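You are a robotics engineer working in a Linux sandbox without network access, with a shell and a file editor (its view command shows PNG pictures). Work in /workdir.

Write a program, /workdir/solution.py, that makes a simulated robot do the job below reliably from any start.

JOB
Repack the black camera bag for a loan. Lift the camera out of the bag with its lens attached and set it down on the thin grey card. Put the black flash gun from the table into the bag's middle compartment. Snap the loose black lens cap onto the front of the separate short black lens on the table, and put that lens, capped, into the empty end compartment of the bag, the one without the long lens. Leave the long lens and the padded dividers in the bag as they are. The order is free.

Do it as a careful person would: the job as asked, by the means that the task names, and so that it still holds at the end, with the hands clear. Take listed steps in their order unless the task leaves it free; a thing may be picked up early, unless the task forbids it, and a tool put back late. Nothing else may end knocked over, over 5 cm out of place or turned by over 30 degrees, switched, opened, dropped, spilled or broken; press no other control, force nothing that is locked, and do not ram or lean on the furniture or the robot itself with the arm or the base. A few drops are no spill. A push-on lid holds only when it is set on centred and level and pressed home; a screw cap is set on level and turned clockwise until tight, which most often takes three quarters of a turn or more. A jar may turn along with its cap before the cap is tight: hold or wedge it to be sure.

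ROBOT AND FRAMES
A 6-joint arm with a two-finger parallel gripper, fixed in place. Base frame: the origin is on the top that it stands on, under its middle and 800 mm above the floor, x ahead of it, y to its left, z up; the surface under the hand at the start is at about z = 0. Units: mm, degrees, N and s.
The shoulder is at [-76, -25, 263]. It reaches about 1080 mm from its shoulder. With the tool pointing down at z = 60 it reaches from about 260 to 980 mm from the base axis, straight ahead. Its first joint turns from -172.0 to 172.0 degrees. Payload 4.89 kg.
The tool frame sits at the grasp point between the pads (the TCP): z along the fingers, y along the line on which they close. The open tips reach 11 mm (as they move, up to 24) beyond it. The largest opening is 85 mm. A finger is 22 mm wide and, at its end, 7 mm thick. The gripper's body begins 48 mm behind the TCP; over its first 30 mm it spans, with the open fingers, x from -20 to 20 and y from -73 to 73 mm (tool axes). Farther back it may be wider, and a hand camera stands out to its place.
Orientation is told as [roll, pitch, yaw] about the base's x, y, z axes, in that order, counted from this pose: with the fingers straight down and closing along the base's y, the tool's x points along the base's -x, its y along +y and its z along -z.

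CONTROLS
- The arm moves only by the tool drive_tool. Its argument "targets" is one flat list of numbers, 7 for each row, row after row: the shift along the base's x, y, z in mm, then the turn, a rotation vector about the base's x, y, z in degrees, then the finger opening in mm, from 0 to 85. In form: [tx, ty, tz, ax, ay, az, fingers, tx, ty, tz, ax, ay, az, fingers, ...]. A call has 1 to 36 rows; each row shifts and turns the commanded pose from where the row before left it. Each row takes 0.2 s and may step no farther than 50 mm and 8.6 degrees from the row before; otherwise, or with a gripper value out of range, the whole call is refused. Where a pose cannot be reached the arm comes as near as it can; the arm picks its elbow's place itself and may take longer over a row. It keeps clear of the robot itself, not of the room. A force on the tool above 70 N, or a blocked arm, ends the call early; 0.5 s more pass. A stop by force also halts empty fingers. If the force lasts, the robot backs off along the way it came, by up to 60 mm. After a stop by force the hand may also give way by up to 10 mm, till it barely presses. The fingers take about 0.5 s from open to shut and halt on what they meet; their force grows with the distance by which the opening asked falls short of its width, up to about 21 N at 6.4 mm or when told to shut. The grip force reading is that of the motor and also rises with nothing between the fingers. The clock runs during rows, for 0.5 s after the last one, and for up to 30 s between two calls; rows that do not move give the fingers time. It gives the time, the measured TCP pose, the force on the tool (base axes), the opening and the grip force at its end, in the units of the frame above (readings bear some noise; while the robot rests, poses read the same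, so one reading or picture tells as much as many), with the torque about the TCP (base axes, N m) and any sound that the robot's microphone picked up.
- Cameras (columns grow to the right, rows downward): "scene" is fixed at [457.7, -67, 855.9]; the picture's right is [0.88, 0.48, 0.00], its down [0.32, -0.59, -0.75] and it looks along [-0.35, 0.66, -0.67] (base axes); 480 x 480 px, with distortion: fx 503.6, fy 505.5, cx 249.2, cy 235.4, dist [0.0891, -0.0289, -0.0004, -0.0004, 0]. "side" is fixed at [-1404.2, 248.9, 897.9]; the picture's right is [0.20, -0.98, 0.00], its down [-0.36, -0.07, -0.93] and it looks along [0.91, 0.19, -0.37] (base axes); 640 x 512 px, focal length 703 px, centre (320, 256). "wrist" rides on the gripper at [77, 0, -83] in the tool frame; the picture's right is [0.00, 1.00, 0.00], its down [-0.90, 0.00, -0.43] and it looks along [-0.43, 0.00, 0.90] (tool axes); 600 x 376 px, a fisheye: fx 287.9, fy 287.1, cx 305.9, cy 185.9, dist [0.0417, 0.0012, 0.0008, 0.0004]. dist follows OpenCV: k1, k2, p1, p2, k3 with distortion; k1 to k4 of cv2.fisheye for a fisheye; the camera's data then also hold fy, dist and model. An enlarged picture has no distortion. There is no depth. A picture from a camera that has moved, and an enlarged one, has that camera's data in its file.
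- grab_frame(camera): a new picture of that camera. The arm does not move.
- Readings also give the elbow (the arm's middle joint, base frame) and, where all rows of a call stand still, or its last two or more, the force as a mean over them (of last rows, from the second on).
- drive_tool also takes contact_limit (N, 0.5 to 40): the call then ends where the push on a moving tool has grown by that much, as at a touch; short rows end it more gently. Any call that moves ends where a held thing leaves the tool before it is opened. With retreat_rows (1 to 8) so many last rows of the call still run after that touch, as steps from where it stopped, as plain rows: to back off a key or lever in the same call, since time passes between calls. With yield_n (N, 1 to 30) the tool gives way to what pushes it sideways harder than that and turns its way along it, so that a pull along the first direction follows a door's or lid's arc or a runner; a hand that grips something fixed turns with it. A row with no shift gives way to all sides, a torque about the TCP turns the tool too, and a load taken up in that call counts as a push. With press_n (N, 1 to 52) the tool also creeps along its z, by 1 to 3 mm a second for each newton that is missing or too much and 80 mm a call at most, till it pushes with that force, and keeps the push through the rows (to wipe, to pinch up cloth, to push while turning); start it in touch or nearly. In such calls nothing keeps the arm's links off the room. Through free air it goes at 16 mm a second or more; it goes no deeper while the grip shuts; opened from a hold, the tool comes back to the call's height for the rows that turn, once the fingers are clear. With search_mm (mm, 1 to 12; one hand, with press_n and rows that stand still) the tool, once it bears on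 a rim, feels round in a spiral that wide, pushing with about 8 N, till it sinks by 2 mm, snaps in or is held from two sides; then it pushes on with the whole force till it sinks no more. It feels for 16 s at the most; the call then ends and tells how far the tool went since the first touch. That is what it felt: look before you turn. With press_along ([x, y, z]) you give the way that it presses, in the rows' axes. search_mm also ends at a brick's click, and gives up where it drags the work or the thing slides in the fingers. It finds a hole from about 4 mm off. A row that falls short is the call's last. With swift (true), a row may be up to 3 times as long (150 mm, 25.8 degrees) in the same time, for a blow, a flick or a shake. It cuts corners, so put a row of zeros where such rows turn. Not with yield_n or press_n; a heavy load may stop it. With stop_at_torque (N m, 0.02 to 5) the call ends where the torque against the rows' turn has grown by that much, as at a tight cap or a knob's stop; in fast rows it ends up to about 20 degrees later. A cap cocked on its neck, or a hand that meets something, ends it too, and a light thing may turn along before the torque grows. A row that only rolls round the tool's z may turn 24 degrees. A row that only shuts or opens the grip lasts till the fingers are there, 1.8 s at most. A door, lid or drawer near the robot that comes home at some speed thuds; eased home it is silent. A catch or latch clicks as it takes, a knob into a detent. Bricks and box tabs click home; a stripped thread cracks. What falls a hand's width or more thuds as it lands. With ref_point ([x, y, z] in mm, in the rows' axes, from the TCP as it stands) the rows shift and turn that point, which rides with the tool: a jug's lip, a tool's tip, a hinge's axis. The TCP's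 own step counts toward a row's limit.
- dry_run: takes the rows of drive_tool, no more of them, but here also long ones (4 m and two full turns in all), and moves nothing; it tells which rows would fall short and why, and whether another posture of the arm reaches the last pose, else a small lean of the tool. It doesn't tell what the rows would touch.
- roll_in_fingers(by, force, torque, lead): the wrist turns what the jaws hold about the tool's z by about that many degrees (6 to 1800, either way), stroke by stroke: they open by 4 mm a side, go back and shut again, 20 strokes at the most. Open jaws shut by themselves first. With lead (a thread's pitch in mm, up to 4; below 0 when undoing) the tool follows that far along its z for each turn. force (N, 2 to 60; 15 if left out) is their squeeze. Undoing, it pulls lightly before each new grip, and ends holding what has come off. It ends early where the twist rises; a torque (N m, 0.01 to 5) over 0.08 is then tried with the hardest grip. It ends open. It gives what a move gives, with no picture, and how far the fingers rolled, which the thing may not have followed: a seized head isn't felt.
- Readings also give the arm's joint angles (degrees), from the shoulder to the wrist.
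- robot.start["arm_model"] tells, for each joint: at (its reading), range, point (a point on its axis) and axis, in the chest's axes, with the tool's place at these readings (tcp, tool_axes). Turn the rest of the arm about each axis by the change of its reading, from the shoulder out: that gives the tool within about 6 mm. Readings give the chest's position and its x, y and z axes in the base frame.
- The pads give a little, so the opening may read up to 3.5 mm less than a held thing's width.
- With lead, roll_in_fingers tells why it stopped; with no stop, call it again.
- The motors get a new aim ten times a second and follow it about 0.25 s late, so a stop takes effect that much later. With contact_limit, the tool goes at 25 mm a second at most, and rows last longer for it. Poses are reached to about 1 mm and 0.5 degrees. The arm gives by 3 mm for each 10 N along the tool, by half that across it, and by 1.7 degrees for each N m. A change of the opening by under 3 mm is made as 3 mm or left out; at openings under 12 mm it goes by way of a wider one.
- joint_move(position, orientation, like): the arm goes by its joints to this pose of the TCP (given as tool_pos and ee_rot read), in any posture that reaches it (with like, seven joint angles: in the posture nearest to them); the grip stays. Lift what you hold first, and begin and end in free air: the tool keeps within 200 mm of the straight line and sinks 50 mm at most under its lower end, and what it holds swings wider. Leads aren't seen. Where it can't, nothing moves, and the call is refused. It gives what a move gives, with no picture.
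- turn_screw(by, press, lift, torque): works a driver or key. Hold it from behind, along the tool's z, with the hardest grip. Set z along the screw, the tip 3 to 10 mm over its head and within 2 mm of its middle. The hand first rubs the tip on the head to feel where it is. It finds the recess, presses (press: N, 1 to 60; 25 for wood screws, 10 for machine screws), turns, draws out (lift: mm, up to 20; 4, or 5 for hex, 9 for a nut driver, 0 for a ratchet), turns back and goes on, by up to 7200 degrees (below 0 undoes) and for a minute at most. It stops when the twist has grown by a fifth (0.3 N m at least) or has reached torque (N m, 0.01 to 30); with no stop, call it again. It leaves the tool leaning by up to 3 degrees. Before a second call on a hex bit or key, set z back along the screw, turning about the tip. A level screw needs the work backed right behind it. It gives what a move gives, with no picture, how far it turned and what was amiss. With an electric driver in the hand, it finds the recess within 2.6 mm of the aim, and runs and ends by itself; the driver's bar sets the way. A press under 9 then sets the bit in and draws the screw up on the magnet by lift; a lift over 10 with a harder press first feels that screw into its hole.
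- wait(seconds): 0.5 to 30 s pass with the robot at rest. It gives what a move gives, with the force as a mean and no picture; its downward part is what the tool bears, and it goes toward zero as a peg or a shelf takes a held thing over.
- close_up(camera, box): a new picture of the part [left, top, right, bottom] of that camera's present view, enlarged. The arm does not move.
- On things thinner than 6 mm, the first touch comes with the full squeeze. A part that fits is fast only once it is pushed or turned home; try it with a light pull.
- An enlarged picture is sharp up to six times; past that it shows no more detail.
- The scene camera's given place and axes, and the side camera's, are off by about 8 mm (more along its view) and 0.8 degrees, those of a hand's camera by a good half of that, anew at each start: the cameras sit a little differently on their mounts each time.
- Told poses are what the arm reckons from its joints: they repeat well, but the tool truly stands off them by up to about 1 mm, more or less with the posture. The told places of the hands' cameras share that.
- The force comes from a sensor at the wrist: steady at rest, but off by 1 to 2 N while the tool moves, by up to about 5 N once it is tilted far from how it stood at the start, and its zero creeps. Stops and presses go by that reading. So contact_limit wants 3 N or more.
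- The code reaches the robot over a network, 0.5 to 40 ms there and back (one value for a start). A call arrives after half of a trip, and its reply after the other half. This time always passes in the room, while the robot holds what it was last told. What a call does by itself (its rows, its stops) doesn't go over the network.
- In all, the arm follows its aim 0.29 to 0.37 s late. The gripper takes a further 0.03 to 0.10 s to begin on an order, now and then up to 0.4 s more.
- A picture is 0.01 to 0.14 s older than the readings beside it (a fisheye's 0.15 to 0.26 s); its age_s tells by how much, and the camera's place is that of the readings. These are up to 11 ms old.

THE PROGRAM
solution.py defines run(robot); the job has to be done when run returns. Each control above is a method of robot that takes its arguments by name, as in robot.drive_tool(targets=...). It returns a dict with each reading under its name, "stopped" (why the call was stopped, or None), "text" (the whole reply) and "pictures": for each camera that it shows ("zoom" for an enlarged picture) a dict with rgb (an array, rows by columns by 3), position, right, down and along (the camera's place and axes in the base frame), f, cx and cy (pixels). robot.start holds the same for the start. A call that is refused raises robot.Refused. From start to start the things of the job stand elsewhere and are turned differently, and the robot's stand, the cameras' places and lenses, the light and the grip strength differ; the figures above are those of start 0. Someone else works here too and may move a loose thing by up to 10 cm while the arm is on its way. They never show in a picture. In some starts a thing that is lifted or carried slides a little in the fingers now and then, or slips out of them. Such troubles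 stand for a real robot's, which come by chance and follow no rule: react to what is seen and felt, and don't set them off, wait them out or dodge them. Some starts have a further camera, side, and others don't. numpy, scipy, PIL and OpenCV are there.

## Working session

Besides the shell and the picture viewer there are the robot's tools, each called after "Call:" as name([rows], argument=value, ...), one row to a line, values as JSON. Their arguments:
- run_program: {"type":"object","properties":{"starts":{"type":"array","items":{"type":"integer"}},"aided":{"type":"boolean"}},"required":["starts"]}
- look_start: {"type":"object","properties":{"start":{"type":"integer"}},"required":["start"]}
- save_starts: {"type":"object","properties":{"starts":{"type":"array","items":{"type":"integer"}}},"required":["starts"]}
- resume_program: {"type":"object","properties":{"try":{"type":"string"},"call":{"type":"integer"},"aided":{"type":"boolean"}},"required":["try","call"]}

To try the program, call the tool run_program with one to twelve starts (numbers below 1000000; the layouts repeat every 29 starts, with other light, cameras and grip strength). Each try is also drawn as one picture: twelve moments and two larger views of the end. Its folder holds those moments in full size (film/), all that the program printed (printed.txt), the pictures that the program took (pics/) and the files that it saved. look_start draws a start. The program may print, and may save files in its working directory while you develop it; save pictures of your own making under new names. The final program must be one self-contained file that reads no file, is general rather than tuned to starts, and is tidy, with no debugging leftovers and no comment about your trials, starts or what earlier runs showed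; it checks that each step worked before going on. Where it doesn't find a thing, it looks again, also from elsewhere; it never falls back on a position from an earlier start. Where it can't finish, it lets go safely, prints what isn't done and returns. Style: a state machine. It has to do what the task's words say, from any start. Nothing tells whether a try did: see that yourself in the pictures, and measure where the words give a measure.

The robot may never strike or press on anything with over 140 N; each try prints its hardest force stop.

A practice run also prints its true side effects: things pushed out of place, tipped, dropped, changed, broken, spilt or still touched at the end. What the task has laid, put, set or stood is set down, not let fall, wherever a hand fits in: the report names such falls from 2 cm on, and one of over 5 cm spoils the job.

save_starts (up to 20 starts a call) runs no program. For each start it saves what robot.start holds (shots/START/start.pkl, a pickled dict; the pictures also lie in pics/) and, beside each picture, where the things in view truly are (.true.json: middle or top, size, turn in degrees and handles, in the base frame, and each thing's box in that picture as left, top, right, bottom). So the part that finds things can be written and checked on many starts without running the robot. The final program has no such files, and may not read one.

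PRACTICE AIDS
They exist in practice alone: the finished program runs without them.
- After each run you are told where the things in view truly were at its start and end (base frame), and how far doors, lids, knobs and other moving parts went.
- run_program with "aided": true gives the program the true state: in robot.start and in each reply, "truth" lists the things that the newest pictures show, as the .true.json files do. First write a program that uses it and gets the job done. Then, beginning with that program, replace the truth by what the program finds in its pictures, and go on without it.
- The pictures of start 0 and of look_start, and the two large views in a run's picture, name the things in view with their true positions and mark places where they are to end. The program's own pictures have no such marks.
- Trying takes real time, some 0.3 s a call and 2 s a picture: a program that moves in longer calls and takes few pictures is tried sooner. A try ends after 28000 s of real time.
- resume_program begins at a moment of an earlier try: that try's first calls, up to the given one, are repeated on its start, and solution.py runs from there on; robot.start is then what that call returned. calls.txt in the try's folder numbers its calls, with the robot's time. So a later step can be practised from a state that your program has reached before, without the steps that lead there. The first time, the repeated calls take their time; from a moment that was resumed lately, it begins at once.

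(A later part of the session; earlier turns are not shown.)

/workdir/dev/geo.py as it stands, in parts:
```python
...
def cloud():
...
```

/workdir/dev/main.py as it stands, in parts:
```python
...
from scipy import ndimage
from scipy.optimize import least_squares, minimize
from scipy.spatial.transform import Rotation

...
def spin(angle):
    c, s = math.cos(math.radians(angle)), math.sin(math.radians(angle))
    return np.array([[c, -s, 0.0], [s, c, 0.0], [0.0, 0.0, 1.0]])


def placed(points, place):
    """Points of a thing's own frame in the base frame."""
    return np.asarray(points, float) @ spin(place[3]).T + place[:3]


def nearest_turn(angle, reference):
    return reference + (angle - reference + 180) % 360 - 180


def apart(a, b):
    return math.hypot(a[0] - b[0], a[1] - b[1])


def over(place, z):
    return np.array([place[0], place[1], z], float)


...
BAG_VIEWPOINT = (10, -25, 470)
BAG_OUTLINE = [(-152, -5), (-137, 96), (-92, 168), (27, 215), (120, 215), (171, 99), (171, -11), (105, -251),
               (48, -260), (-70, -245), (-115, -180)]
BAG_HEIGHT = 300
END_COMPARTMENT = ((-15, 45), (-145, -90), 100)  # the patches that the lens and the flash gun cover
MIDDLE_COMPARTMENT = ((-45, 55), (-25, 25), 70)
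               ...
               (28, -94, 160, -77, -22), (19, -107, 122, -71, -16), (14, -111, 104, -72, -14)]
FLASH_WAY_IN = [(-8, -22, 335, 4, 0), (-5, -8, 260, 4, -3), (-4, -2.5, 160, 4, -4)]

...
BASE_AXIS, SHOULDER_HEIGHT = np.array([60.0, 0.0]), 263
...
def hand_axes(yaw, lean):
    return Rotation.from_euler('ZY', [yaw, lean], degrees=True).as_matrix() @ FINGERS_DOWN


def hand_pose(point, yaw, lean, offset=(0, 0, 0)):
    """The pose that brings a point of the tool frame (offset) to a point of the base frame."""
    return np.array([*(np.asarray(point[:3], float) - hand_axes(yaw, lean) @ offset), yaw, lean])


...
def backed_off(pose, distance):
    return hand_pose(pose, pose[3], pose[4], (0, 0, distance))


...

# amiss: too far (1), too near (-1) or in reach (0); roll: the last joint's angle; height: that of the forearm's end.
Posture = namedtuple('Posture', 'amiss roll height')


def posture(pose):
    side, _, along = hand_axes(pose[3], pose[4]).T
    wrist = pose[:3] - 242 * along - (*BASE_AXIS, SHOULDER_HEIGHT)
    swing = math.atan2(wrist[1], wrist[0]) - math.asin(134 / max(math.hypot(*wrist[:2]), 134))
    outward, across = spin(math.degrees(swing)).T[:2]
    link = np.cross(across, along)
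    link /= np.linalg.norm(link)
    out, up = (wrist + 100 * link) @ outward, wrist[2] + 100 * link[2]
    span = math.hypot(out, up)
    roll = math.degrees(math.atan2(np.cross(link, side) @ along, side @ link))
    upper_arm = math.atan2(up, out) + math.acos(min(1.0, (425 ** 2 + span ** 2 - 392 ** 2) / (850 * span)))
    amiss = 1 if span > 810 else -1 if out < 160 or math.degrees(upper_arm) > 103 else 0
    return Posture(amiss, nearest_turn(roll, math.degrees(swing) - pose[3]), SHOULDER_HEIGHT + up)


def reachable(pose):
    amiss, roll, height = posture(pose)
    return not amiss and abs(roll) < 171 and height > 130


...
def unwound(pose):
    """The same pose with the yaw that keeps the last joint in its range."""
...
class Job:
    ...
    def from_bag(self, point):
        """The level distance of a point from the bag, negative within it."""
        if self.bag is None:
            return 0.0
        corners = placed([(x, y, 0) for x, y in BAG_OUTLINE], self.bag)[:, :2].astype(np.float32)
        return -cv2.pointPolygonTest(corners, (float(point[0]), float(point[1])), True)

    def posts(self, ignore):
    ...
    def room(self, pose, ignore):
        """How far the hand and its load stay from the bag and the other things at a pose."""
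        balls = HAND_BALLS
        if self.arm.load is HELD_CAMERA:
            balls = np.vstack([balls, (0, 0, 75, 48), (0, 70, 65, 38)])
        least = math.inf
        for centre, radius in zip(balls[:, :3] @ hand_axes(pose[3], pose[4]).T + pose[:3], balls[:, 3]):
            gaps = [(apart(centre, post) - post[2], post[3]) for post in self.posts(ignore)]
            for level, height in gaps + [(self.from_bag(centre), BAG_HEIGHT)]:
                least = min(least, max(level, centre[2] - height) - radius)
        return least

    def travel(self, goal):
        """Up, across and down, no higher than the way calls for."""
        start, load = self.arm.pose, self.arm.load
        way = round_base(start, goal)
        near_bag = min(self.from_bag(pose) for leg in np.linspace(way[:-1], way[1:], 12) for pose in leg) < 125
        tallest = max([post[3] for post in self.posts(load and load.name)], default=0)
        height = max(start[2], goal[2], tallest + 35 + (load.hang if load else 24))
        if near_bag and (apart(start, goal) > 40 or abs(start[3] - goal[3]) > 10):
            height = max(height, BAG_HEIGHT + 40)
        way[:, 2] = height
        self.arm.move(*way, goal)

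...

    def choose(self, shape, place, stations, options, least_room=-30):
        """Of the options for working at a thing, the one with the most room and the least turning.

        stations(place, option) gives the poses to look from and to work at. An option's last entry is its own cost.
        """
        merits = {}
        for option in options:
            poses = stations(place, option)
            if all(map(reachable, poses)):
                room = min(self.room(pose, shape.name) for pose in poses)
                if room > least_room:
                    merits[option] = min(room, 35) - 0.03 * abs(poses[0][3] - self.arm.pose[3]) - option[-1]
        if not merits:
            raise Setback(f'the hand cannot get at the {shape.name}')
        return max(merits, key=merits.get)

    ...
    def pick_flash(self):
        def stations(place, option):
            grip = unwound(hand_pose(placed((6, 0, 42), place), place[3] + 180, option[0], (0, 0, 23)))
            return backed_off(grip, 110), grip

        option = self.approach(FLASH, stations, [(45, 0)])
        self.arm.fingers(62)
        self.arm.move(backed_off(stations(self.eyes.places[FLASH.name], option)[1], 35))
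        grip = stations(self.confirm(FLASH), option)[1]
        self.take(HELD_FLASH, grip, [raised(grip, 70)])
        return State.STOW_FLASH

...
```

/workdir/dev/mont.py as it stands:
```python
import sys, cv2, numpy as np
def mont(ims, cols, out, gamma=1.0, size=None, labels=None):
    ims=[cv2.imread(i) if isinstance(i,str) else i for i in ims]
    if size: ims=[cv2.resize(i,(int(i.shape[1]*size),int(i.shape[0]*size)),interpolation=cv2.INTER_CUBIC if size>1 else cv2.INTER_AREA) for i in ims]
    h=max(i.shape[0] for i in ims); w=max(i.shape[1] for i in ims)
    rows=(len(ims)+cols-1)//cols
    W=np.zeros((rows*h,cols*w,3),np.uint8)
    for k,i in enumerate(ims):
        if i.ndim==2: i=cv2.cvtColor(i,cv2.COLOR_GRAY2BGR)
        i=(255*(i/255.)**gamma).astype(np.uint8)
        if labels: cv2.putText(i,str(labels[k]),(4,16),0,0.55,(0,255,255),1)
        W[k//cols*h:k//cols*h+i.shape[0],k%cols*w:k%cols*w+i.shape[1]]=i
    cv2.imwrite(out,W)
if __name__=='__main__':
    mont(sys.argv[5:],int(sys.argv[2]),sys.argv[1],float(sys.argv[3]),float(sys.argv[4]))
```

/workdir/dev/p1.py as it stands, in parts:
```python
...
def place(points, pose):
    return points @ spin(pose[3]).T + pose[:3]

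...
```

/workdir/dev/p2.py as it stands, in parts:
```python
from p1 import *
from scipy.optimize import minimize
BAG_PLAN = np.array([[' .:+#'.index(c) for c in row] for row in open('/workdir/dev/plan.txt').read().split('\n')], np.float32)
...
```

View /workdir/pics/m.png

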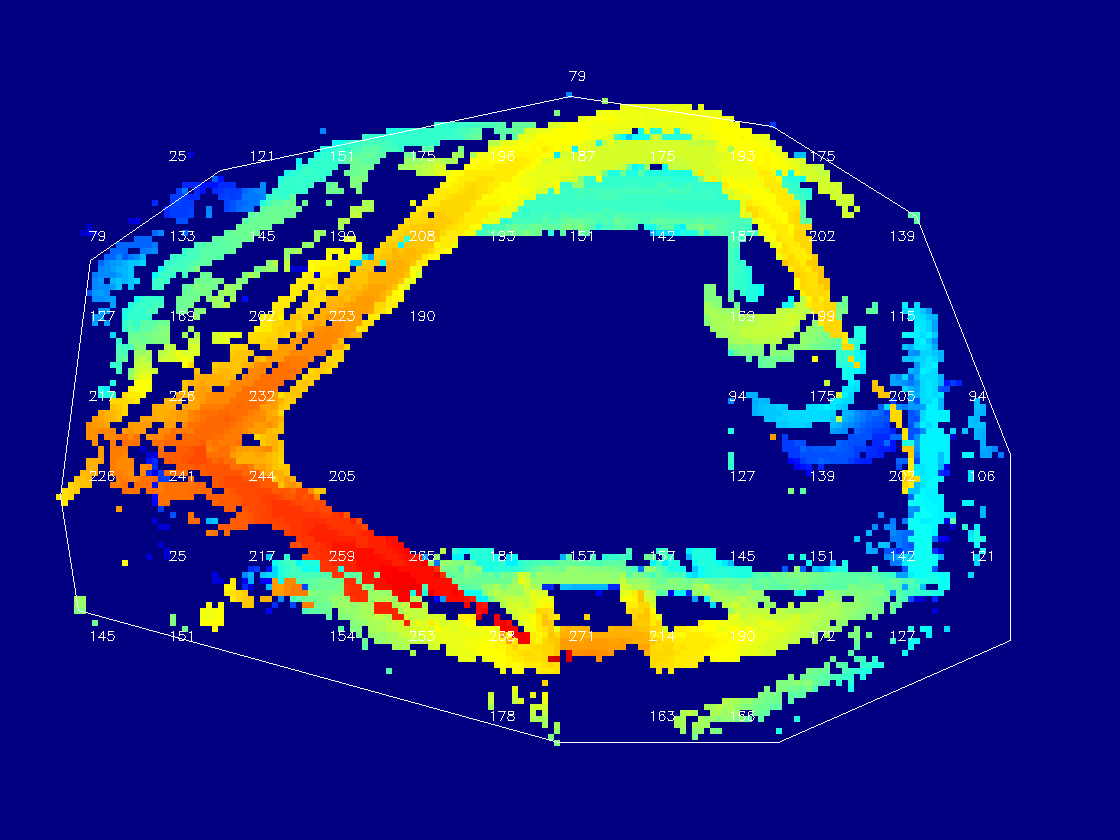

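```bash
cd /workdir; python3 - <<'EOF'
s=open('dev/main.py').read()
def rep(a,b):
    global s
    assert s.count(a)==1,(s.count(a),a)
    s=s.replace(a,b)
rep("FLASH_WAY_IN = [(-8, -22, 335, 4, 0), (-5, -8, 260, 4, -3), (-4, -2.5, 160, 4, -4)]",
    "FLASH_WAY_IN = [(0, -22, 335, 4, 0), (4, -8, 260, 4, -8), (8, -2.5, 160, 4, -10)]")
rep("placed((6, 0, 42), place), place[3] + 180","placed((0, 0, 41), place), place[3] + 180")
rep("[(45, 0)]","[(33, 0), (28, 12), (23, 24)]")
rep("BAG_HEIGHT = 300\n","BAG_HEIGHT, BAG_SLOPE = 240, 0.3  # of its rim, which rises along x\nOVER_BAG = 340\n")
rep("max(height, BAG_HEIGHT + 40)","max(height, OVER_BAG)")
rep("""# amiss: too far (1), too near (-1) or in reach (0); roll: the last joint's angle; height: that of the forearm's end.
Posture = namedtuple('Posture', 'amiss roll height')
""","""# amiss: too far (1), too near (-1) or in reach (0); roll: the last joint's angle; balls: the forearm's end.
Posture = namedtuple('Posture', 'amiss roll balls')
""")
rep("""    return Posture(amiss, nearest_turn(roll, math.degrees(swing) - pose[3]), SHOULDER_HEIGHT + up)
""","""    balls = [(*(pose[:3] - 242 * along + 100 * link - aside * across), 45) for aside in (0, 50, 100, 145)]
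    return Posture(amiss, nearest_turn(roll, math.degrees(swing) - pose[3]), np.array(balls))
""")
rep("""    amiss, roll, height = posture(pose)
    return not amiss and abs(roll) < 171 and height > 130
""","""    amiss, roll, balls = posture(pose)
    return not amiss and abs(roll) < 171 and balls[:, 2].min() > 130
""")
rep("""        least = math.inf
        for centre, radius in zip(balls[:, :3] @ hand_axes(pose[3], pose[4]).T + pose[:3], balls[:, 3]):
            gaps = [(apart(centre, post) - post[2], post[3]) for post in self.posts(ignore)]
            for level, height in gaps + [(self.from_bag(centre), BAG_HEIGHT)]:
                least = min(least, max(level, centre[2] - height) - radius)
        return least
""","""        balls = np.column_stack([balls[:, :3] @ hand_axes(pose[3], pose[4]).T + pose[:3], balls[:, 3]])
        least, posts = math.inf, self.posts(ignore)
        for *centre, radius in np.vstack([balls, posture(pose).balls]):
            rim = BAG_HEIGHT + BAG_SLOPE * np.clip((centre - self.bag[:3]) @ spin(self.bag[3])[:, 0], -150, 150)
            for level, height in [(self.from_bag(centre), rim), *((apart(centre, p) - p[2], p[3]) for p in posts)]:
                above = centre[2] - height
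                least = min(least, (math.hypot(level, above) if min(level, above) > 0 else max(level, above)) - radius)
        return least
""")
open('dev/main.py','w').write(s)
EOF
cat > dev/tz.py <<'EOF'
import sys; sys.path.insert(0,'/workdir/dev')
from main import *
from types import SimpleNamespace as NS
job = Job.__new__(Job); job.camera_out=None; job.arm=NS(load=None); job.eyes=NS(places={})
for bag,fl in (([310,805,0,0],[3,917,0,111]),([310,855,0,0],[3,967,0,111]),([824,385,0,-45],[685,683,0,66])):
  job.bag=np.array(bag,float); fl=np.array(fl,float)
  for lean in (33,28,23,10):
    p=unwound(hand_pose(placed((0,0,41),fl),fl[3]+180,lean,(0,0,23)))
    print(lean,reachable(p),reachable(backed_off(p,110)),round(job.room(p,None)),round(job.room(backed_off(p,110),None)),end=' | ')
  print()
EOF
python3 dev/tz.py
```

```text
33 True True -33 54 | 28 True True -12 60 | 23 True True 7 68 | 10 True True 47 88 | 
33 True True -33 54 | 28 True True -12 60 | 23 True True 7 68 | 10 False True 47 88 | 
33 True True -30 56 | 28 True True -9 62 | 23 True True 10 70 | 10 True True 48 90 | 
```

```bash
cd /workdir; python3 - <<'EOF'
s=open('dev/main.py').read()
def rep(a,b):
    global s
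    assert s.count(a)==1,(s.count(a),a)
    s=s.replace(a,b)
a=s.index("BAG_OUTLINE = ["); b=s.index("END_COMPARTMENT =")
s=s[:a]+"""BAG_CORNERS = [(-150, 20, 192), (-148, 60, 195), (-125, 110, 200), (-92, 168, 140), (35, 215, 245), (120, 215, 130),
               (171, 99, 275), (171, -11, 280), (100, -110, 270), (105, -251, 150), (45, -262, 245), (-70, -245, 90),
               (-115, -180, 40), (-132, -90, 150)]
BAG_FACES = ConvexHull([(x, y, z) for x, y, top in BAG_CORNERS for z in (0, top)]).equations
OVER_BAG = 340
"""+s[b:]
rep("from scipy.spatial.transform import Rotation","from scipy.spatial import ConvexHull\nfrom scipy.spatial.transform import Rotation")
rep("from scipy.optimize import least_squares, minimize","from scipy.optimize import minimize")
rep('''        """The level distance of a point from the bag, negative within it."""
        if self.bag is None:
            return 0.0
        corners = placed([(x, y, 0) for x, y in BAG_OUTLINE], self.bag)[:, :2].astype(np.float32)
        return -cv2.pointPolygonTest(corners, (float(point[0]), float(point[1])), True)
''','''        """The distance of a point from the bag, negative within it."""
        if self.bag is None:
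            return 0.0
        return np.max(BAG_FACES @ (*(point - self.bag[:3]) @ spin(self.bag[3]), 1))
''')
rep("""        least, posts = math.inf, self.posts(ignore)
        for *centre, radius in np.vstack([balls, posture(pose).balls]):
            rim = BAG_HEIGHT + BAG_SLOPE * np.clip((centre - self.bag[:3]) @ spin(self.bag[3])[:, 0], -150, 150)
            for level, height in [(self.from_bag(centre), rim), *((apart(centre, p) - p[2], p[3]) for p in posts)]:
                above = centre[2] - height
                least = min(least, (math.hypot(level, above) if min(level, above) > 0 else max(level, above)) - radius)
        return least
""","""        posts = self.posts(ignore)
        return min(min([self.from_bag(centre), *(max(apart(centre, p) - p[2], centre[2] - p[3]) for p in posts)]) - radius
                   for *centre, radius in np.vstack([balls, posture(pose).balls]))
""")
rep("near_bag = min(self.from_bag(pose) for leg","near_bag = min(self.from_bag(over(pose, 0)) for leg")
open('dev/main.py','w').write(s)
EOF
grep -n least_squares dev/main.py; python3 dev/tz.py; python3 - <<'EOF'
import sys; sys.path.insert(0,'/workdir/dev')
import geo
from main import *
C=geo.cloud()-[310,805,0]
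C=C[(C[:,0]>-170)&(C[:,0]<200)&(C[:,1]>-275)&(C[:,1]<240)]
d=(np.c_[C,np.ones(len(C))]@BAG_FACES.T).max(1); print(np.percentile(d,[90,99,99.9,100]).round(1)); print(C[np.argsort(-d)[:60:8]])
EOF
```

```text
33 True True 7 51 | 28 True True 18 56 | 23 True True 26 62 | 10 True True 50 84 | 
33 True True 6 51 | 28 True True 16 56 | 23 True True 25 62 | 10 False True 49 84 | 
33 True True 11 53 | 28 True True 21 58 | 23 True True 30 64 | 10 True True 51 86 | 
[-7.8  0.   3.2 14.4]
[[-122.5 -194.5   25.5]
 [-104.5 -197.5   73.5]
 [ 111.5 -242.5  145.5]
 [-104.5 -200.5   55.5]
 [-122.5 -128.5  124.5]
 [-110.5 -182.5   64.5]
 [-119.5  -53.5  187.5]
 [-128.5 -116.5  121.5]]
```

```bash
cd /workdir; python3 - <<'EOF'
s=open('dev/main.py').read()
def rep(a,b):
    global s
    assert s.count(a)==1,(s.count(a),a)
    s=s.replace(a,b)
rep("""            grip = unwound(hand_pose(placed((0, 0, 41), place), place[3] + 180, option[0], (0, 0, 23)))""",
"""            tips = placed((0.45 * option[0] - 15, 0, 57.5 - 0.5 * option[0]), place)
            grip = unwound(hand_pose(tips, place[3] + 180, option[0], (0, 0, 23)))""")
rep("[(33, 0), (28, 12), (23, 24)])","[(33, 0), (28, 30), (23, 60)], least_room=0)")
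rep("least_room=-30","least_room=-15")
open('dev/main.py','w').write(s)
EOF
cat dev/main.py dev/tail.py > solution.py
```

```text
(no output)
```

Call:
run_program(starts=[3,12,15,17,19,11], aided=true)

```text
start 3: the program ran to its end; ended at 191 s after 93 calls; force stops 0; side effects: none; picture: runs/025_start3/film.png
truly, at the start (base frame, mm): reflex camera middle [793.0, 416.0, 74.0], turned 176.0 degrees; grey card middle [509.0, 540.0, 1.0], turned 81.0 degrees; flash gun middle [685.0, 682.0, 30.0], turned -101.0 degrees; fixed telephoto lens middle [491.0, 129.0, 42.0], turned -78.0 degrees; right bag compartment top [739.0, 275.0, 12.0], turned -135.0 degrees; zip pull middle [696.0, 214.0, 231.0], turned -129.0 degrees; zip pull middle [783.0, 194.0, 205.0], turned -115.0 degrees; focus ring middle [491.0, 129.0, 51.0], turned to 0.0 degrees (shut 0.0, open 150.0)
truly, at the end (base frame, mm): reflex camera middle [490.0, 543.0, 64.0], turned 178.0 degrees; grey card middle [509.0, 540.0, 1.0], turned 81.0 degrees; flash gun middle [850.0, 356.0, 41.0], turned 63.0 degrees; fixed telephoto lens middle [755.0, 293.0, 53.0], turned -72.0 degrees; right bag compartment top [739.0, 275.0, 11.0], turned -135.0 degrees; tablet strap middle [908.0, 312.0, 196.0], its own corners [[894.0, 343.0, 127.0], [864.0, 309.0, 127.0], [919.0, 284.0, 259.0], [956.0, 305.0, 268.0]], 57% lying open; zip pull middle [696.0, 214.0, 230.0], turned -129.0 degrees; zip pull middle [783.0, 194.0, 205.0], turned -115.0 degrees; camera bag middle [851.0, 377.0, 138.0]; fifty-five millimetre lens cap middle [755.0, 293.0, 98.0], turned -125.0 degrees; right padded divider middle [801.0, 343.0, 77.0], turned -135.0 degrees; zip pull middle [996.0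, 500.0, 233.0], turned 36.0 degrees; flash battery door middle [859.0, 346.0, 72.0], turned to -0.0 degrees (shut 0.0, open 120.0); right divider tab middle [736.0, 399.0, 75.0], turned to 0.0 degrees (shut -70.0, open 70.0); right divider front hook tape middle [729.0, 410.0, 75.0], turned to -0.0 degrees (shut -25.0, open 25.0); focus ring middle [755.0, 293.0, 62.0], turned to 0.1 degrees (shut 0.0, open 150.0)
truly, parts that move: focus ring turns from 0 (shut) to 150 (open) degrees: 0 at the start, 0 to 0.1 on the way, 0.1 at the end; card door turns from 0 (shut) to 120 (open) degrees: -0 at the start, -0 to -0 on the way, -0 at the end; battery door turns from 0 (shut) to 110 (open) degrees: 0 at the start, 0 to 0 on the way, 0 at the end; camera power switch turns from 0 (shut) to 35 (open) degrees: 0 at the start, 0 to 0 on the way, 0 at the end; mode dial turns from 0 (shut) to 180 (open) degrees: 0 at the start, 0 to 0 on the way, 0 at the end; right divider tab turns from -70 (shut) to 70 (open) degrees: 0 at the start, -0.3 to 0 on the way, 0 at the end; fixed telephoto aperture ring turns from 0 (shut) to 45 (open) degrees: 0 at the start, 0 to 0 on the way, 0 at the end; flash battery door turns from 0 (shut) to 120 (open) degrees: -0 at the start, -0 to -0 on the way, -0 at the end
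in hand [-0.6, -1.0, 18.8] [0.54, 0.97]; Setback in SEAT_CAP: the lens cap slipped out of the fingers
overhang 0 [0.82]; dot [0.0, -0.7] bag [825.0, 386.4, 0.0, 315.4]; on card [-0.4, 0.4, 1.2]; dot out [0.2, -0.3, 0.0]; lens down [0.5, 1.0, -36.1]; flash down [-1.0, 0.0, -40.5]; The bag is repacked.
heard  snap

start 12: the program ran to its end; ended at 193 s after 94 calls; force stops 0; side effects: none; picture: runs/025_start12/film.png
truly, at the start (base frame, mm): reflex camera middle [267.0, 805.0, 74.0], turned -139.0 degrees; grey card middle [73.0, 566.0, 1.0], turned 2.0 degrees; flash gun middle [2.0, 917.0, 30.0], turned -56.0 degrees; fixed telephoto lens middle [221.0, 396.0, 42.0], turned -84.0 degrees
truly, at the end (base frame, mm): reflex camera middle [69.0, 548.0, 64.0], turned -81.0 degrees; grey card middle [73.0, 566.0, 1.0], turned 2.0 degrees; flash gun middle [350.0, 803.0, 41.0], turned 106.0 degrees; fixed telephoto lens middle [327.0, 690.0, 53.0], turned -80.0 degrees; tablet strap middle [422.0, 813.0, 196.0], its own corners [[389.0, 824.0, 127.0], [393.0, 779.0, 127.0], [450.0, 801.0, 259.0], [460.0, 842.0, 268.0]], 57% lying open; zip pull middle [341.0, 594.0, 230.0], turned -84.0 degrees; zip pull middle [416.0, 641.0, 205.0], turned -70.0 degrees; camera bag middle [335.0, 819.0, 138.0]; fifty-five millimetre lens cap middle [327.0, 690.0, 98.0], turned -84.0 degrees; right padded divider middle [324.0, 758.0, 77.0], turned -90.0 degrees; zip pull middle [350.0, 1008.0, 233.0], turned 81.0 degrees; flash battery door middle [363.0, 802.0, 72.0], turned to -0.0 degrees (shut 0.0, open 120.0); right divider tab middle [238.0, 752.0, 75.0], turned to 0.1 degrees (shut -70.0, open 70.0); focus ring middle [327.0, 690.0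, 62.0], turned to 0.0 degrees (shut 0.0, open 150.0); right divider front hook tape middle [226.0, 755.0, 75.0], turned to -0.1 degrees (shut -25.0, open 25.0); left padded divider middle [320.0, 871.0, 77.0], turned -90.0 degrees
truly, parts that move: card door turns from 0 (shut) to 120 (open) degrees: -0 at the start, -0 to -0 on the way, -0 at the end; battery door turns from 0 (shut) to 110 (open) degrees: 0 at the start, 0 to 0 on the way, 0 at the end; zoom ring turns from 0 (shut) to 70 (open) degrees: 0 at the start, 0 to 0.1 on the way, 0 at the end; zoom sleeve slides from 0 (shut) to -30 (open) mm: -0 at the start, -0.3 to -0 on the way, -0.3 at the end; mode dial turns from 0 (shut) to 180 (open) degrees: 0 at the start, 0 to 0 on the way, 0 at the end; right divider tab turns from -70 (shut) to 70 (open) degrees: 0 at the start, -1.2 to 0.1 on the way, 0.1 at the end; focus ring turns from 0 (shut) to 150 (open) degrees: 0 at the start, 0 to 0 on the way, 0 at the end; fixed telephoto aperture ring turns from 0 (shut) to 45 (open) degrees: 0 at the start, 0 to 0 on the way, 0 at the end
in hand [-1.4, -0.9, 20.7] [0.57, 0.92]; on lens [-0.1, 0.2, 1.5]; overhang 0 [0.84]; 12; dot [-0.6, -0.6] bag [310.1, 806.7, 0.0, 0.4]; on card [-0.9, -0.5, 4.0]; dot out [-4.3, 0.8, 0.0]; lens down [0.0, -0.3, -35.0]; flash down [-0.5, 1.4, -45.9]; The bag is repacked.
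heard  snap

start 15: the program ran to its end; ended at 254 s after 136 calls; force stops 0; side effects: none; picture: runs/025_start15/film.png
truly, at the start (base frame, mm): reflex camera middle [267.0, 805.0, 74.0], turned -139.0 degrees; grey card middle [-6.0, 631.0, 1.0], turned -42.0 degrees; flash gun middle [2.0, 917.0, 30.0], turned -56.0 degrees; fixed telephoto lens middle [244.0, 423.0, 42.0], turned 113.0 degrees; zip pull middle [341.0, 593.0, 231.0], turned -84.0 degrees; zip pull middle [416.0, 641.0, 205.0], turned -70.0 degrees
truly, at the end (base frame, mm): reflex camera middle [-19.0, 618.0, 64.0], turned -125.0 degrees; grey card middle [-6.0, 631.0, 1.0], turned -42.0 degrees; flash gun middle [350.0, 804.0, 42.0], turned 111.0 degrees; fixed telephoto lens middle [244.0, 423.0, 42.0], turned 113.0 degrees; right bag compartment top [328.0, 667.0, 12.0], turned -90.0 degrees; tablet strap middle [422.0, 813.0, 196.0], its own corners [[389.0, 824.0, 128.0], [393.0, 779.0, 128.0], [450.0, 801.0, 259.0], [460.0, 842.0, 268.0]], 57% lying open; zip pull middle [341.0, 594.0, 231.0], turned -84.0 degrees; zip pull middle [416.0, 641.0, 205.0], turned -70.0 degrees; camera bag middle [335.0, 819.0, 138.0]; right padded divider middle [324.0, 758.0, 78.0], turned -90.0 degrees; zip pull middle [350.0, 1008.0, 234.0], turned 81.0 degrees; flash battery door middle [363.0, 804.0, 73.0], turned to -0.0 degrees (shut 0.0, open 120.0); right divider tab middle [238.0, 752.0, 76.0], turned to -0.1 degrees (shut -70.0, open 70.0); right divider front hook tape middle [226.0, 755.0, 76.0], turned to 0.1 degrees (shut -25.0, open 25.0); left padded divider middle [320.0, 871.0, 78.0], turned -90.0 degrees; zoom sleeve middle [274.0, 913.0, 104.0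], slid to -0.1 (shut 0.0, open -30.0)
truly, parts that move: card door turns from 0 (shut) to 120 (open) degrees: -0 at the start, -0 to -0 on the way, -0 at the end; battery door turns from 0 (shut) to 110 (open) degrees: 0 at the start, 0 to 0 on the way, 0 at the end; right divider tab turns from -70 (shut) to 70 (open) degrees: 0 at the start, -0.8 to 0 on the way, -0.1 at the end; mode dial turns from 0 (shut) to 180 (open) degrees: 0 at the start, 0 to 0 on the way, 0 at the end; zoom ring turns from 0 (shut) to 70 (open) degrees: 0 at the start, 0 to 0.2 on the way, 0.2 at the end; focus ring turns from 0 (shut) to 150 (open) degrees: 0 at the start, 0 to 0 on the way, 0 at the end; fixed telephoto aperture ring turns from 0 (shut) to 45 (open) degrees: 0 at the start, 0 to 0 on the way, 0 at the end; flash battery door turns from 0 (shut) to 120 (open) degrees: -0 at the start, -0 to -0 on the way, -0 at the end
Setback in SEAT_CAP: the lens cap slipped out of the fingers
overhang 3 [0.75]; Setback in CHECK_CAP: the lens cap is not on the lens
Setback in PICK_CAP: the lens cap is no longer under the hand
overhang 3 [0.72]; Setback in CHECK_CAP: the lens cap is not on the lens
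Setback in PICK_CAP: the lens cap is no longer under the hand
overhang 3 [0.75]; Setback in CHECK_CAP: the lens cap is not on the lens
Setback in PICK_CAP: the lens cap is no longer under the hand
overhang 3 [0.75]; Setback in CHECK_CAP: the lens cap is not on the lens
dot [-0.7, -0.4] bag [310.1, 806.0, 0.0, 0.4]; on card [-0.2, 0.3, 2.1]; dot out [-1.2, 0.6, 0.0]; Setback in PICK_FLASH: the flash gun slipped out of the fingers
flash down [-0.1, 1.2, -45.7]; Not done: snapping the cap onto the short lens; putting the capped lens into the end compartment
heard  thud

start 17: the program ran to its end; ended at 224 s after 123 calls; force stops 0; side effects: none; picture: runs/025_start17/film.png
truly, at the start (base frame, mm): reflex camera middle [793.0, 416.0, 74.0], turned 176.0 degrees; grey card middle [450.0, 552.0, 1.0], turned 44.0 degrees; flash gun middle [685.0, 682.0, 30.0], turned -101.0 degrees; fixed telephoto lens middle [474.0, 163.0, 42.0], turned 154.0 degrees; zip pull middle [696.0, 214.0, 231.0], turned -129.0 degrees
truly, at the end (base frame, mm): reflex camera middle [811.0, 403.0, 76.0], turned 152.0 degrees; grey card middle [450.0, 552.0, 1.0], turned 44.0 degrees; flash gun middle [685.0, 682.0, 30.0], turned -101.0 degrees; fixed telephoto lens middle [756.0, 295.0, 54.0], turned 162.0 degrees; tablet strap middle [908.0, 312.0, 196.0], its own corners [[894.0, 343.0, 128.0], [864.0, 309.0, 128.0], [919.0, 284.0, 259.0], [956.0, 306.0, 268.0]], 57% lying open; zip pull middle [696.0, 214.0, 231.0], turned -129.0 degrees; zip pull middle [783.0, 194.0, 205.0], turned -115.0 degrees; card door middle [801.0, 400.0, 143.0], turned to -0.0 degrees (shut 0.0, open 120.0); camera bag middle [851.0, 377.0, 138.0]; battery door middle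 [802.0, 362.0, 116.0], turned to 0.0 degrees (shut 0.0, open 110.0); erase button middle [779.0, 388.0, 119.0], slid to -0.0 (shut 0.0, open 2.0); battery door latch middle [823.0, 353.0, 113.0], slid to 0.0 (shut 0.0, open 4.0); camera battery middle [816.0, 385.0, 115.0], turned -28.0 degrees; right arrow key middle [788.0, 406.0, 117.0], slid to -0.0 (shut 0.0, open 2.0); down arrow key middle [784.0, 401.0, 111.0], slid to -0.0 (shut 0.0, open 2.0); middle info key middle [787.0, 406.0, 111.0], slid to -0.0 (shut 0.0, open 2.0)
truly, parts that move: card door turns from 0 (shut) to 120 (open) degrees: -0 at the start, -0 to -0 on the way, -0 at the end; battery door turns from 0 (shut) to 110 (open) degrees: 0 at the start, 0 to 0 on the way, 0 at the end; right divider tab turns from -70 (shut) to 70 (open) degrees: 0 at the start, -0.5 to 0 on the way, 0 at the end; mode dial turns from 0 (shut) to 180 (open) degrees: 0 at the start, 0 to 0 on the way, 0 at the end; zoom ring turns from 0 (shut) to 70 (open) degrees: 0 at the start, 0 to 0.1 on the way, 0.1 at the end; focus ring turns from 0 (shut) to 150 (open) degrees: 0 at the start, 0 to 0.7 on the way, 0.7 at the end; fixed telephoto aperture ring turns from 0 (shut) to 45 (open) degrees: 0 at the start, 0 to 0 on the way, 0 at the end; flash lock wheel turns from 0 (shut) to 120 (open) degrees: 0 at the start, 0 to 0 on the way, 0 at the end
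in hand [-1.4, -0.2, 20.8] [0.55, 0.97]; on lens [0.3, 0.1, 1.7]; overhang 0 [0.83]; 12; 24; dot [-0.2, -0.4] bag [824.3, 384.5, 0.0, 315.3]; Setback in LIFT_CAMERA: the camera slipped out of the fingers
Setback in LIFT_CAMERA: the camera is not seen in its compartment
Setback in LIFT_CAMERA: the camera is not seen in its compartment
Setback in LIFT_CAMERA: the camera is not seen in its compartment
Setback in LIFT_CAMERA: the camera is not seen in its compartment
Setback in LIFT_CAMERA: the camera is not seen in its compartment
Setback in LIFT_CAMERA: the camera is not seen in its compartment
Setback in LIFT_CAMERA: the camera is not seen in its compartment
Setback in STOW_LENS: the short lens slipped out of the fingers
lens down [0.5, 0.8, -20.5]; Not done: setting the camera on the grey card; putting the flash gun into the middle compartment
heard  snap thud

start 19: the program ran to its end; ended at 182 s after 100 calls; force stops 0; side effects: none; picture: runs/025_start19/film.png
truly, at the start (base frame, mm): reflex camera middle [267.0, 805.0, 74.0], turned -139.0 degrees; grey card middle [83.0, 755.0, 1.0], turned -100.0 degrees; flash gun middle [2.0, 917.0, 30.0], turned -56.0 degrees; fixed telephoto lens middle [231.0, 419.0, 42.0], turned 88.0 degrees; zip pull middle [341.0, 593.0, 231.0], turned -84.0 degrees; zip pull middle [416.0, 641.0, 205.0], turned -70.0 degrees; focus ring middle [231.0, 419.0, 51.0], turned to 0.0 degrees (shut 0.0, open 150.0)
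truly, at the end (base frame, mm): reflex camera middle [93.0, 740.0, 64.0], turned -47.0 degrees; grey card middle [83.0, 755.0, 1.0], turned -100.0 degrees; flash gun middle [2.0, 917.0, 30.0], turned -56.0 degrees; middle bag compartment top [310.0, 811.0, 11.0], turned -90.0 degrees; fixed telephoto lens middle [327.0, 691.0, 54.0], turned 91.0 degrees; tablet strap middle [422.0, 813.0, 196.0], its own corners [[389.0, 824.0, 127.0], [393.0, 779.0, 127.0], [450.0, 801.0, 259.0], [460.0, 842.0, 268.0]], 57% lying open; zip pull middle [341.0, 594.0, 230.0], turned -84.0 degrees; zip pull middle [416.0, 641.0, 205.0], turned -70.0 degrees; camera bag middle [335.0, 819.0, 138.0]; fifty-five millimetre lens cap middle [327.0, 691.0, 98.0], turned -86.0 degrees; right padded divider middle [324.0, 758.0, 77.0], turned -90.0 degrees; zip pull middle [350.0, 1008.0, 233.0], turned 81.0 degrees; right divider tab middle [238.0, 752.0, 75.0], turned to 0.0 degrees (shut -70.0, open 70.0); focus ring middle [327.0, 691.0, 63.0], turned to 0.0 degrees (shut 0.0, open 150.0); right divider front hook tape middle [226.0, 755.0, 75.0], turned to -0.0 degrees (shut -25.0, open 25.0); left padded divider middle [320.0, 871.0, 77.0], turned -90.0 degrees
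truly, parts that move: focus ring turns from 0 (shut) to 150 (open) degrees: 0 at the start, 0 to 0 on the way, 0 at the end; card door turns from 0 (shut) to 120 (open) degrees: -0 at the start, -0 to -0 on the way, -0 at the end; battery door turns from 0 (shut) to 110 (open) degrees: 0 at the start, 0 to 0 on the way, 0 at the end; right divider tab turns from -70 (shut) to 70 (open) degrees: 0 at the start, -0.6 to 0 on the way, 0 at the end; zoom ring turns from 0 (shut) to 70 (open) degrees: 0 at the start, 0 to 0.1 on the way, 0.1 at the end; mode dial turns from 0 (shut) to 180 (open) degrees: 0 at the start, 0 to 0 on the way, 0 at the end; fixed telephoto aperture ring turns from 0 (shut) to 45 (open) degrees: 0 at the start, 0 to 0 on the way, 0 at the end; left divider tab turns from -70 (shut) to 70 (open) degrees: -1.3 at the start, -1.9 to -1.3 on the way, -1.9 at the end
in hand [-1.8, 1.0, 20.9] [0.57, 0.97]; on lens [0.2, 0.2, 0.1]; overhang 0 [0.84]; 12; 24; dot [-0.6, -0.4] bag [310.4, 805.0, 0.0, 0.2]; on card [-0.0, -0.2, 0.8]; dot out [-0.2, 1.2, 0.0]; lens down [0.1, 1.0, -34.8]; Setback in PICK_FLASH: the hand cannot get at the flash gun
Setback in PICK_FLASH: the hand cannot get at the flash gun
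Setback in PICK_FLASH: the hand cannot get at the flash gun
Setback in PICK_FLASH: the hand cannot get at the flash gun
Setback in PICK_FLASH: the hand cannot get at the flash gun
Setback in PICK_FLASH: the hand cannot get at the flash gun
Setback in PICK_FLASH: the hand cannot get at the flash gun
Setback in PICK_FLASH: the hand cannot get at the flash gun
Not done: putting the flash gun into the middle compartment
heard  snap

start 11: the program ran to its end; ended at 774 s after 321 calls; force stops 0; side effects: none; picture: runs/025_start11/film.png
truly, at the start (base frame, mm): reflex camera middle [793.0, 416.0, 74.0], turned 176.0 degrees; grey card middle [546.0, 553.0, 1.0], turned -48.0 degrees; flash gun middle [685.0, 682.0, 30.0], turned -101.0 degrees; fixed telephoto lens middle [483.0, 158.0, 42.0], turned 54.0 degrees; zip pull middle [696.0, 214.0, 231.0], turned -129.0 degrees
truly, at the end (base frame, mm): reflex camera middle [532.0, 537.0, 64.0], turned -130.0 degrees; grey card middle [546.0, 553.0, 1.0], turned -48.0 degrees; flash gun middle [685.0, 682.0, 30.0], turned -101.0 degrees; middle bag compartment top [828.0, 390.0, 12.0], turned -135.0 degrees; fixed telephoto lens middle [573.0, 119.0, 33.0], turned 72.0 degrees; right bag compartment top [739.0, 275.0, 12.0], turned -135.0 degrees; tablet strap middle [908.0, 312.0, 196.0], its own corners [[893.0, 343.0, 128.0], [864.0, 309.0, 128.0], [919.0, 284.0, 259.0], [956.0, 306.0, 269.0]], 55% lying open; zip pull middle [696.0, 214.0, 231.0], turned -129.0 degrees; zip pull middle [783.0, 194.0, 205.0], turned -115.0 degrees; camera bag middle [851.0, 378.0, 138.0]; right padded divider middle [801.0, 343.0, 78.0], turned -135.0 degrees; zip pull middle [996.0, 501.0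, 234.0], turned 36.0 degrees; right divider tab middle [736.0, 399.0, 76.0], turned to -0.1 degrees (shut -70.0, open 70.0); right divider front hook tape middle [729.0, 410.0, 76.0], turned to 0.1 degrees (shut -25.0, open 25.0); left padded divider middle [877.0, 425.0, 78.0], turned -135.0 degrees; zoom sleeve middle [874.0, 487.0, 105.0], slid to -0.1 (shut 0.0, open -30.0)
truly, parts that move: card door turns from 0 (shut) to 120 (open) degrees: -0 at the start, -0 to -0 on the way, -0 at the end; battery door turns from 0 (shut) to 110 (open) degrees: 0 at the start, 0 to 0 on the way, 0 at the end; camera power switch turns from 0 (shut) to 35 (open) degrees: 0 at the start, 0 to 0 on the way, 0 at the end; right divider front hook tape turns from -25 (shut) to 25 (open) degrees: -0 at the start, -0 to 0.1 on the way, 0.1 at the end; right divider tab turns from -70 (shut) to 70 (open) degrees: 0 at the start, -0.7 to 0 on the way, -0.1 at the end; mode dial turns from 0 (shut) to 180 (open) degrees: 0 at the start, 0 to 0 on the way, 0 at the end; focus ring turns from 0 (shut) to 150 (open) degrees: 0 at the start, 0 to 0.7 on the way, 0.7 at the end; fixed telephoto aperture ring turns from 0 (shut) to 45 (open) degrees: 0 at the start, 0 to 0 on the way, 0 at the end
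Setback in PICK_CAP: the lens cap slipped out of the fingers
overhang 3 [0.86]; Setback in CHECK_CAP: the lens cap is not on the lens
in hand [-1.4, -0.1, 21.9] [0.54, 0.94]; on lens [-0.4, -0.4, 0.2]; overhang 0 [0.86]; 12; 24; dot [-0.3, -0.6] bag [824.6, 385.1, 0.0, 315.1]; on card [-0.1, 0.3, 7.2]; dot out [1.9, -1.9, -0.0]; Setback in STOW_LENS: the short lens slipped out of the fingers
Setback in PICK_LENS: the short lens is nowhere to be seen
Setback in PICK_LENS: the short lens is nowhere to be seen
Setback in PICK_LENS: the short lens is nowhere to be seen
Setback in PICK_LENS: the short lens is nowhere to be seen
Setback in PICK_LENS: the short lens is nowhere to be seen
Setback in PICK_LENS: the short lens is nowhere to be seen
Setback in PICK_LENS: the short lens is nowhere to be seen
Setback in PICK_FLASH: the hand cannot get at the flash gun
Setback in PICK_FLASH: the hand cannot get at the flash gun
Setback in PICK_FLASH: the hand cannot get at the flash gun
Setback in PICK_FLASH: the hand cannot get at the flash gun
Setback in PICK_FLASH: the hand cannot get at the flash gun
Setback in PICK_FLASH: the hand cannot get at the flash gun
Setback in PICK_FLASH: the hand cannot get at the flash gun
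Setback in PICK_FLASH: the hand cannot get at the flash gun
Not done: putting the capped lens into the end compartment; putting the flash gun into the middle compartment
heard  snap thud
```

```bash
cd /workdir; for r in 3 15 17 11; do echo == $r; grep -B2 "left the tool" runs/025_start$r/trace.txt | sed -E "s/'mean force: \[[^]]*\]',? ?//; s/; the commanded.*//" | cut -c1-175; done; python3 - <<'EOF'
import sys,pickle; sys.path.insert(0,'/workdir/dev')
from mont import mont
L=pickle.load(open('runs/025_start15/log.pkl','rb'))
print([(i,e['tag']) for i,e in enumerate(L)][5:14]); print(L[9]['truth']['fifty-five millimetre lens cap'],L[9]['places'])
M=pickle.load(open('runs/025_start17/log.pkl','rb'))
print([(i,e['tag']) for i,e in enumerate(M)][7:16]); print(M[12]['truth']['reflex camera'])
ims=[L[i]['pic']['rgb'][...,::-1].copy() for i in (6,7,8,9)]+[M[i]['pic']['rgb'][...,::-1].copy() for i in (9,12)]
mont(ims,2,'/workdir/pics/m.png',0.7,1.0,['15:6','7','8','9','17:9','12'])
EOF
```

```text
== 3
== 15
18 pick_cap t=35.8 n=2 {} p=[69.6, 399.7, 20.5] r=[-0.3, -0.3, 150.1] F=[0.4, 0.0, 0.2] w=59.6 []
19 pick_cap t=37.6 n=6 {} p=[69.5, 399.7, 50.2] r=[-0.3, -0.3, 150.1] F=[0.3, -0.8, -0.4] w=59.6 []
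20 seat_cap t=41.6 n=21 {} p=[185.3, 457.0, 221.9] r=[0.5, 0.2, 150.1] F=[0.8, -0.2, 0.1] w=0.0 ['heard: thud', 'stopped in row 17: the held thing left the tool
--
111 pick_flash t=198.7 n=8 {'contact_limit': 5} p=[5.8, 906.7, 60.5] r=[0.0, 32.9, -68.9] F=[0.2, -0.5, 1.1] w=61.6 []
112 pick_flash t=200.1 n=2 {} p=[5.8, 906.7, 60.9] r=[-0.1, 33.0, -69.0] F=[1.3, -2.0, 3.8] w=38.0 []
113 pick_flash t=201.8 n=6 {} p=[5.7, 907.1, 90.5] r=[0.0, 33.0, -68.9] F=[0.6, -1.0, 0.1] w=0.0 ['stopped in row 6: the held thing left the tool
== 17
43 lift_camera t=82.2 n=2 {} p=[796.6, 412.0, 133.4] r=[-0.2, 0.0, -134.7] F=[-1.2, 0.4, 1.2] w=65.2 []
44 lift_camera t=83.8 n=5 {} p=[797.0, 411.7, 162.7] r=[-0.3, 0.0, -134.6] F=[0.8, 1.0, -6.9] w=65.2 []
45 lift_camera t=85.3 n=15 {} p=[795.3, 412.4, 236.7] r=[0.2, -0.1, -135.2] F=[-0.1, -0.3, 0.2] w=42.4 ['stopped in row 5: the held thing left the tool
--
97 pick_lens t=166.9 n=2 {} p=[476.2, 167.2, 57.2] r=[-0.2, -14.1, -119.9] F=[-0.6, 1.3, 1.1] w=66.8 []
98 pick_lens t=168.6 n=5 {} p=[476.5, 166.3, 86.5] r=[-0.4, -14.0, -119.9] F=[0.1, 0.4, -4.3] w=66.8 []
99 stow_lens t=171.0 n=21 {} p=[482.6, 169.5, 345.1] r=[0.0, -13.5, -119.8] F=[0.2, -0.2, 0.4] w=0.0 ['heard: thud', 'stopped in row 9: the held thing left the tool
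== 11
23 pick_cap t=45.2 n=1 {'contact_limit': 5} p=[367.6, 267.4, 19.4] r=[0.0, 0.0, 104.6] F=[-0.3, -0.1, -0.3] w=72.0 []
24 pick_cap t=47.1 n=2 {} p=[367.7, 267.5, 19.6] r=[0.0, 0.0, 104.6] F=[0.1, -0.2, -0.3] w=59.1 []
25 pick_cap t=48.8 n=5 {} p=[367.7, 267.5, 50.0] r=[0.0, 0.0, 104.6] F=[0.0, 0.0, -0.6] w=4.8 ['stopped in row 5: the held thing left the tool
--
91 pick_lens t=164.2 n=2 {} p=[484.9, 159.5, 56.9] r=[0.0, -14.1, -120.1] F=[-3.6, 1.9, 0.8] w=66.4 []
92 pick_lens t=165.9 n=5 {} p=[485.1, 159.5, 86.3] r=[0.2, -14.1, -120.1] F=[-2.3, 0.3, -4.6] w=66.4 []
93 stow_lens t=168.0 n=21 {} p=[484.9, 159.1, 335.6] r=[0.2, -13.8, -120.0] F=[-1.9, 0.8, -0.2] w=0.0 ['heard: thud', 'stopped in row 8: the held thing left the tool
[(5, '15 pick_cap'), (6, '23 check_cap'), (7, '31 pick_cap'), (8, '33 pick_cap'), (9, '37 pick_cap'), (10, '41 check_cap'), (11, '49 pick_cap'), (12, '51 pick_cap'), (13, '55 pick_cap')]
{'name': 'fifty-five millimetre lens cap', 'centre': [189.0, 460.0, 2.0], 'size': [60.0, 60.0, 5.0], 'yaw': -82.0, 'tilt': 0, 'foot_top_z': [0.0, 5.0]} {'short lens': array([243.50036529, 423.62921804,   0.        , 328.05268245]), 'grey card': array([ -6.9196783 , 631.23466123,   0.        ,  48.0967769 ]), 'flash gun': array([6.85832179e-01, 9.23218498e+02, 0.00000000e+00, 1.10750425e+02]), 'lens cap': array([189.11506428, 460.16032554,   0.        ,   0.        ])}
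[(7, '27 check_cap'), (8, '36 find_card'), (9, '38 lift_camera'), (10, '39 lift_camera'), (11, '49 find_card'), (12, '51 lift_camera'), (13, '52 lift_camera'), (14, '55 find_card'), (15, '57 lift_camera')]
{'name': 'reflex camera', 'centre': [812.0, 403.0, 76.0], 'size': [123.0, 84.0, 70.0], 'yaw': 152.0, 'tilt': 104, 'foot_top_z': [8.0, 144.0]}
```

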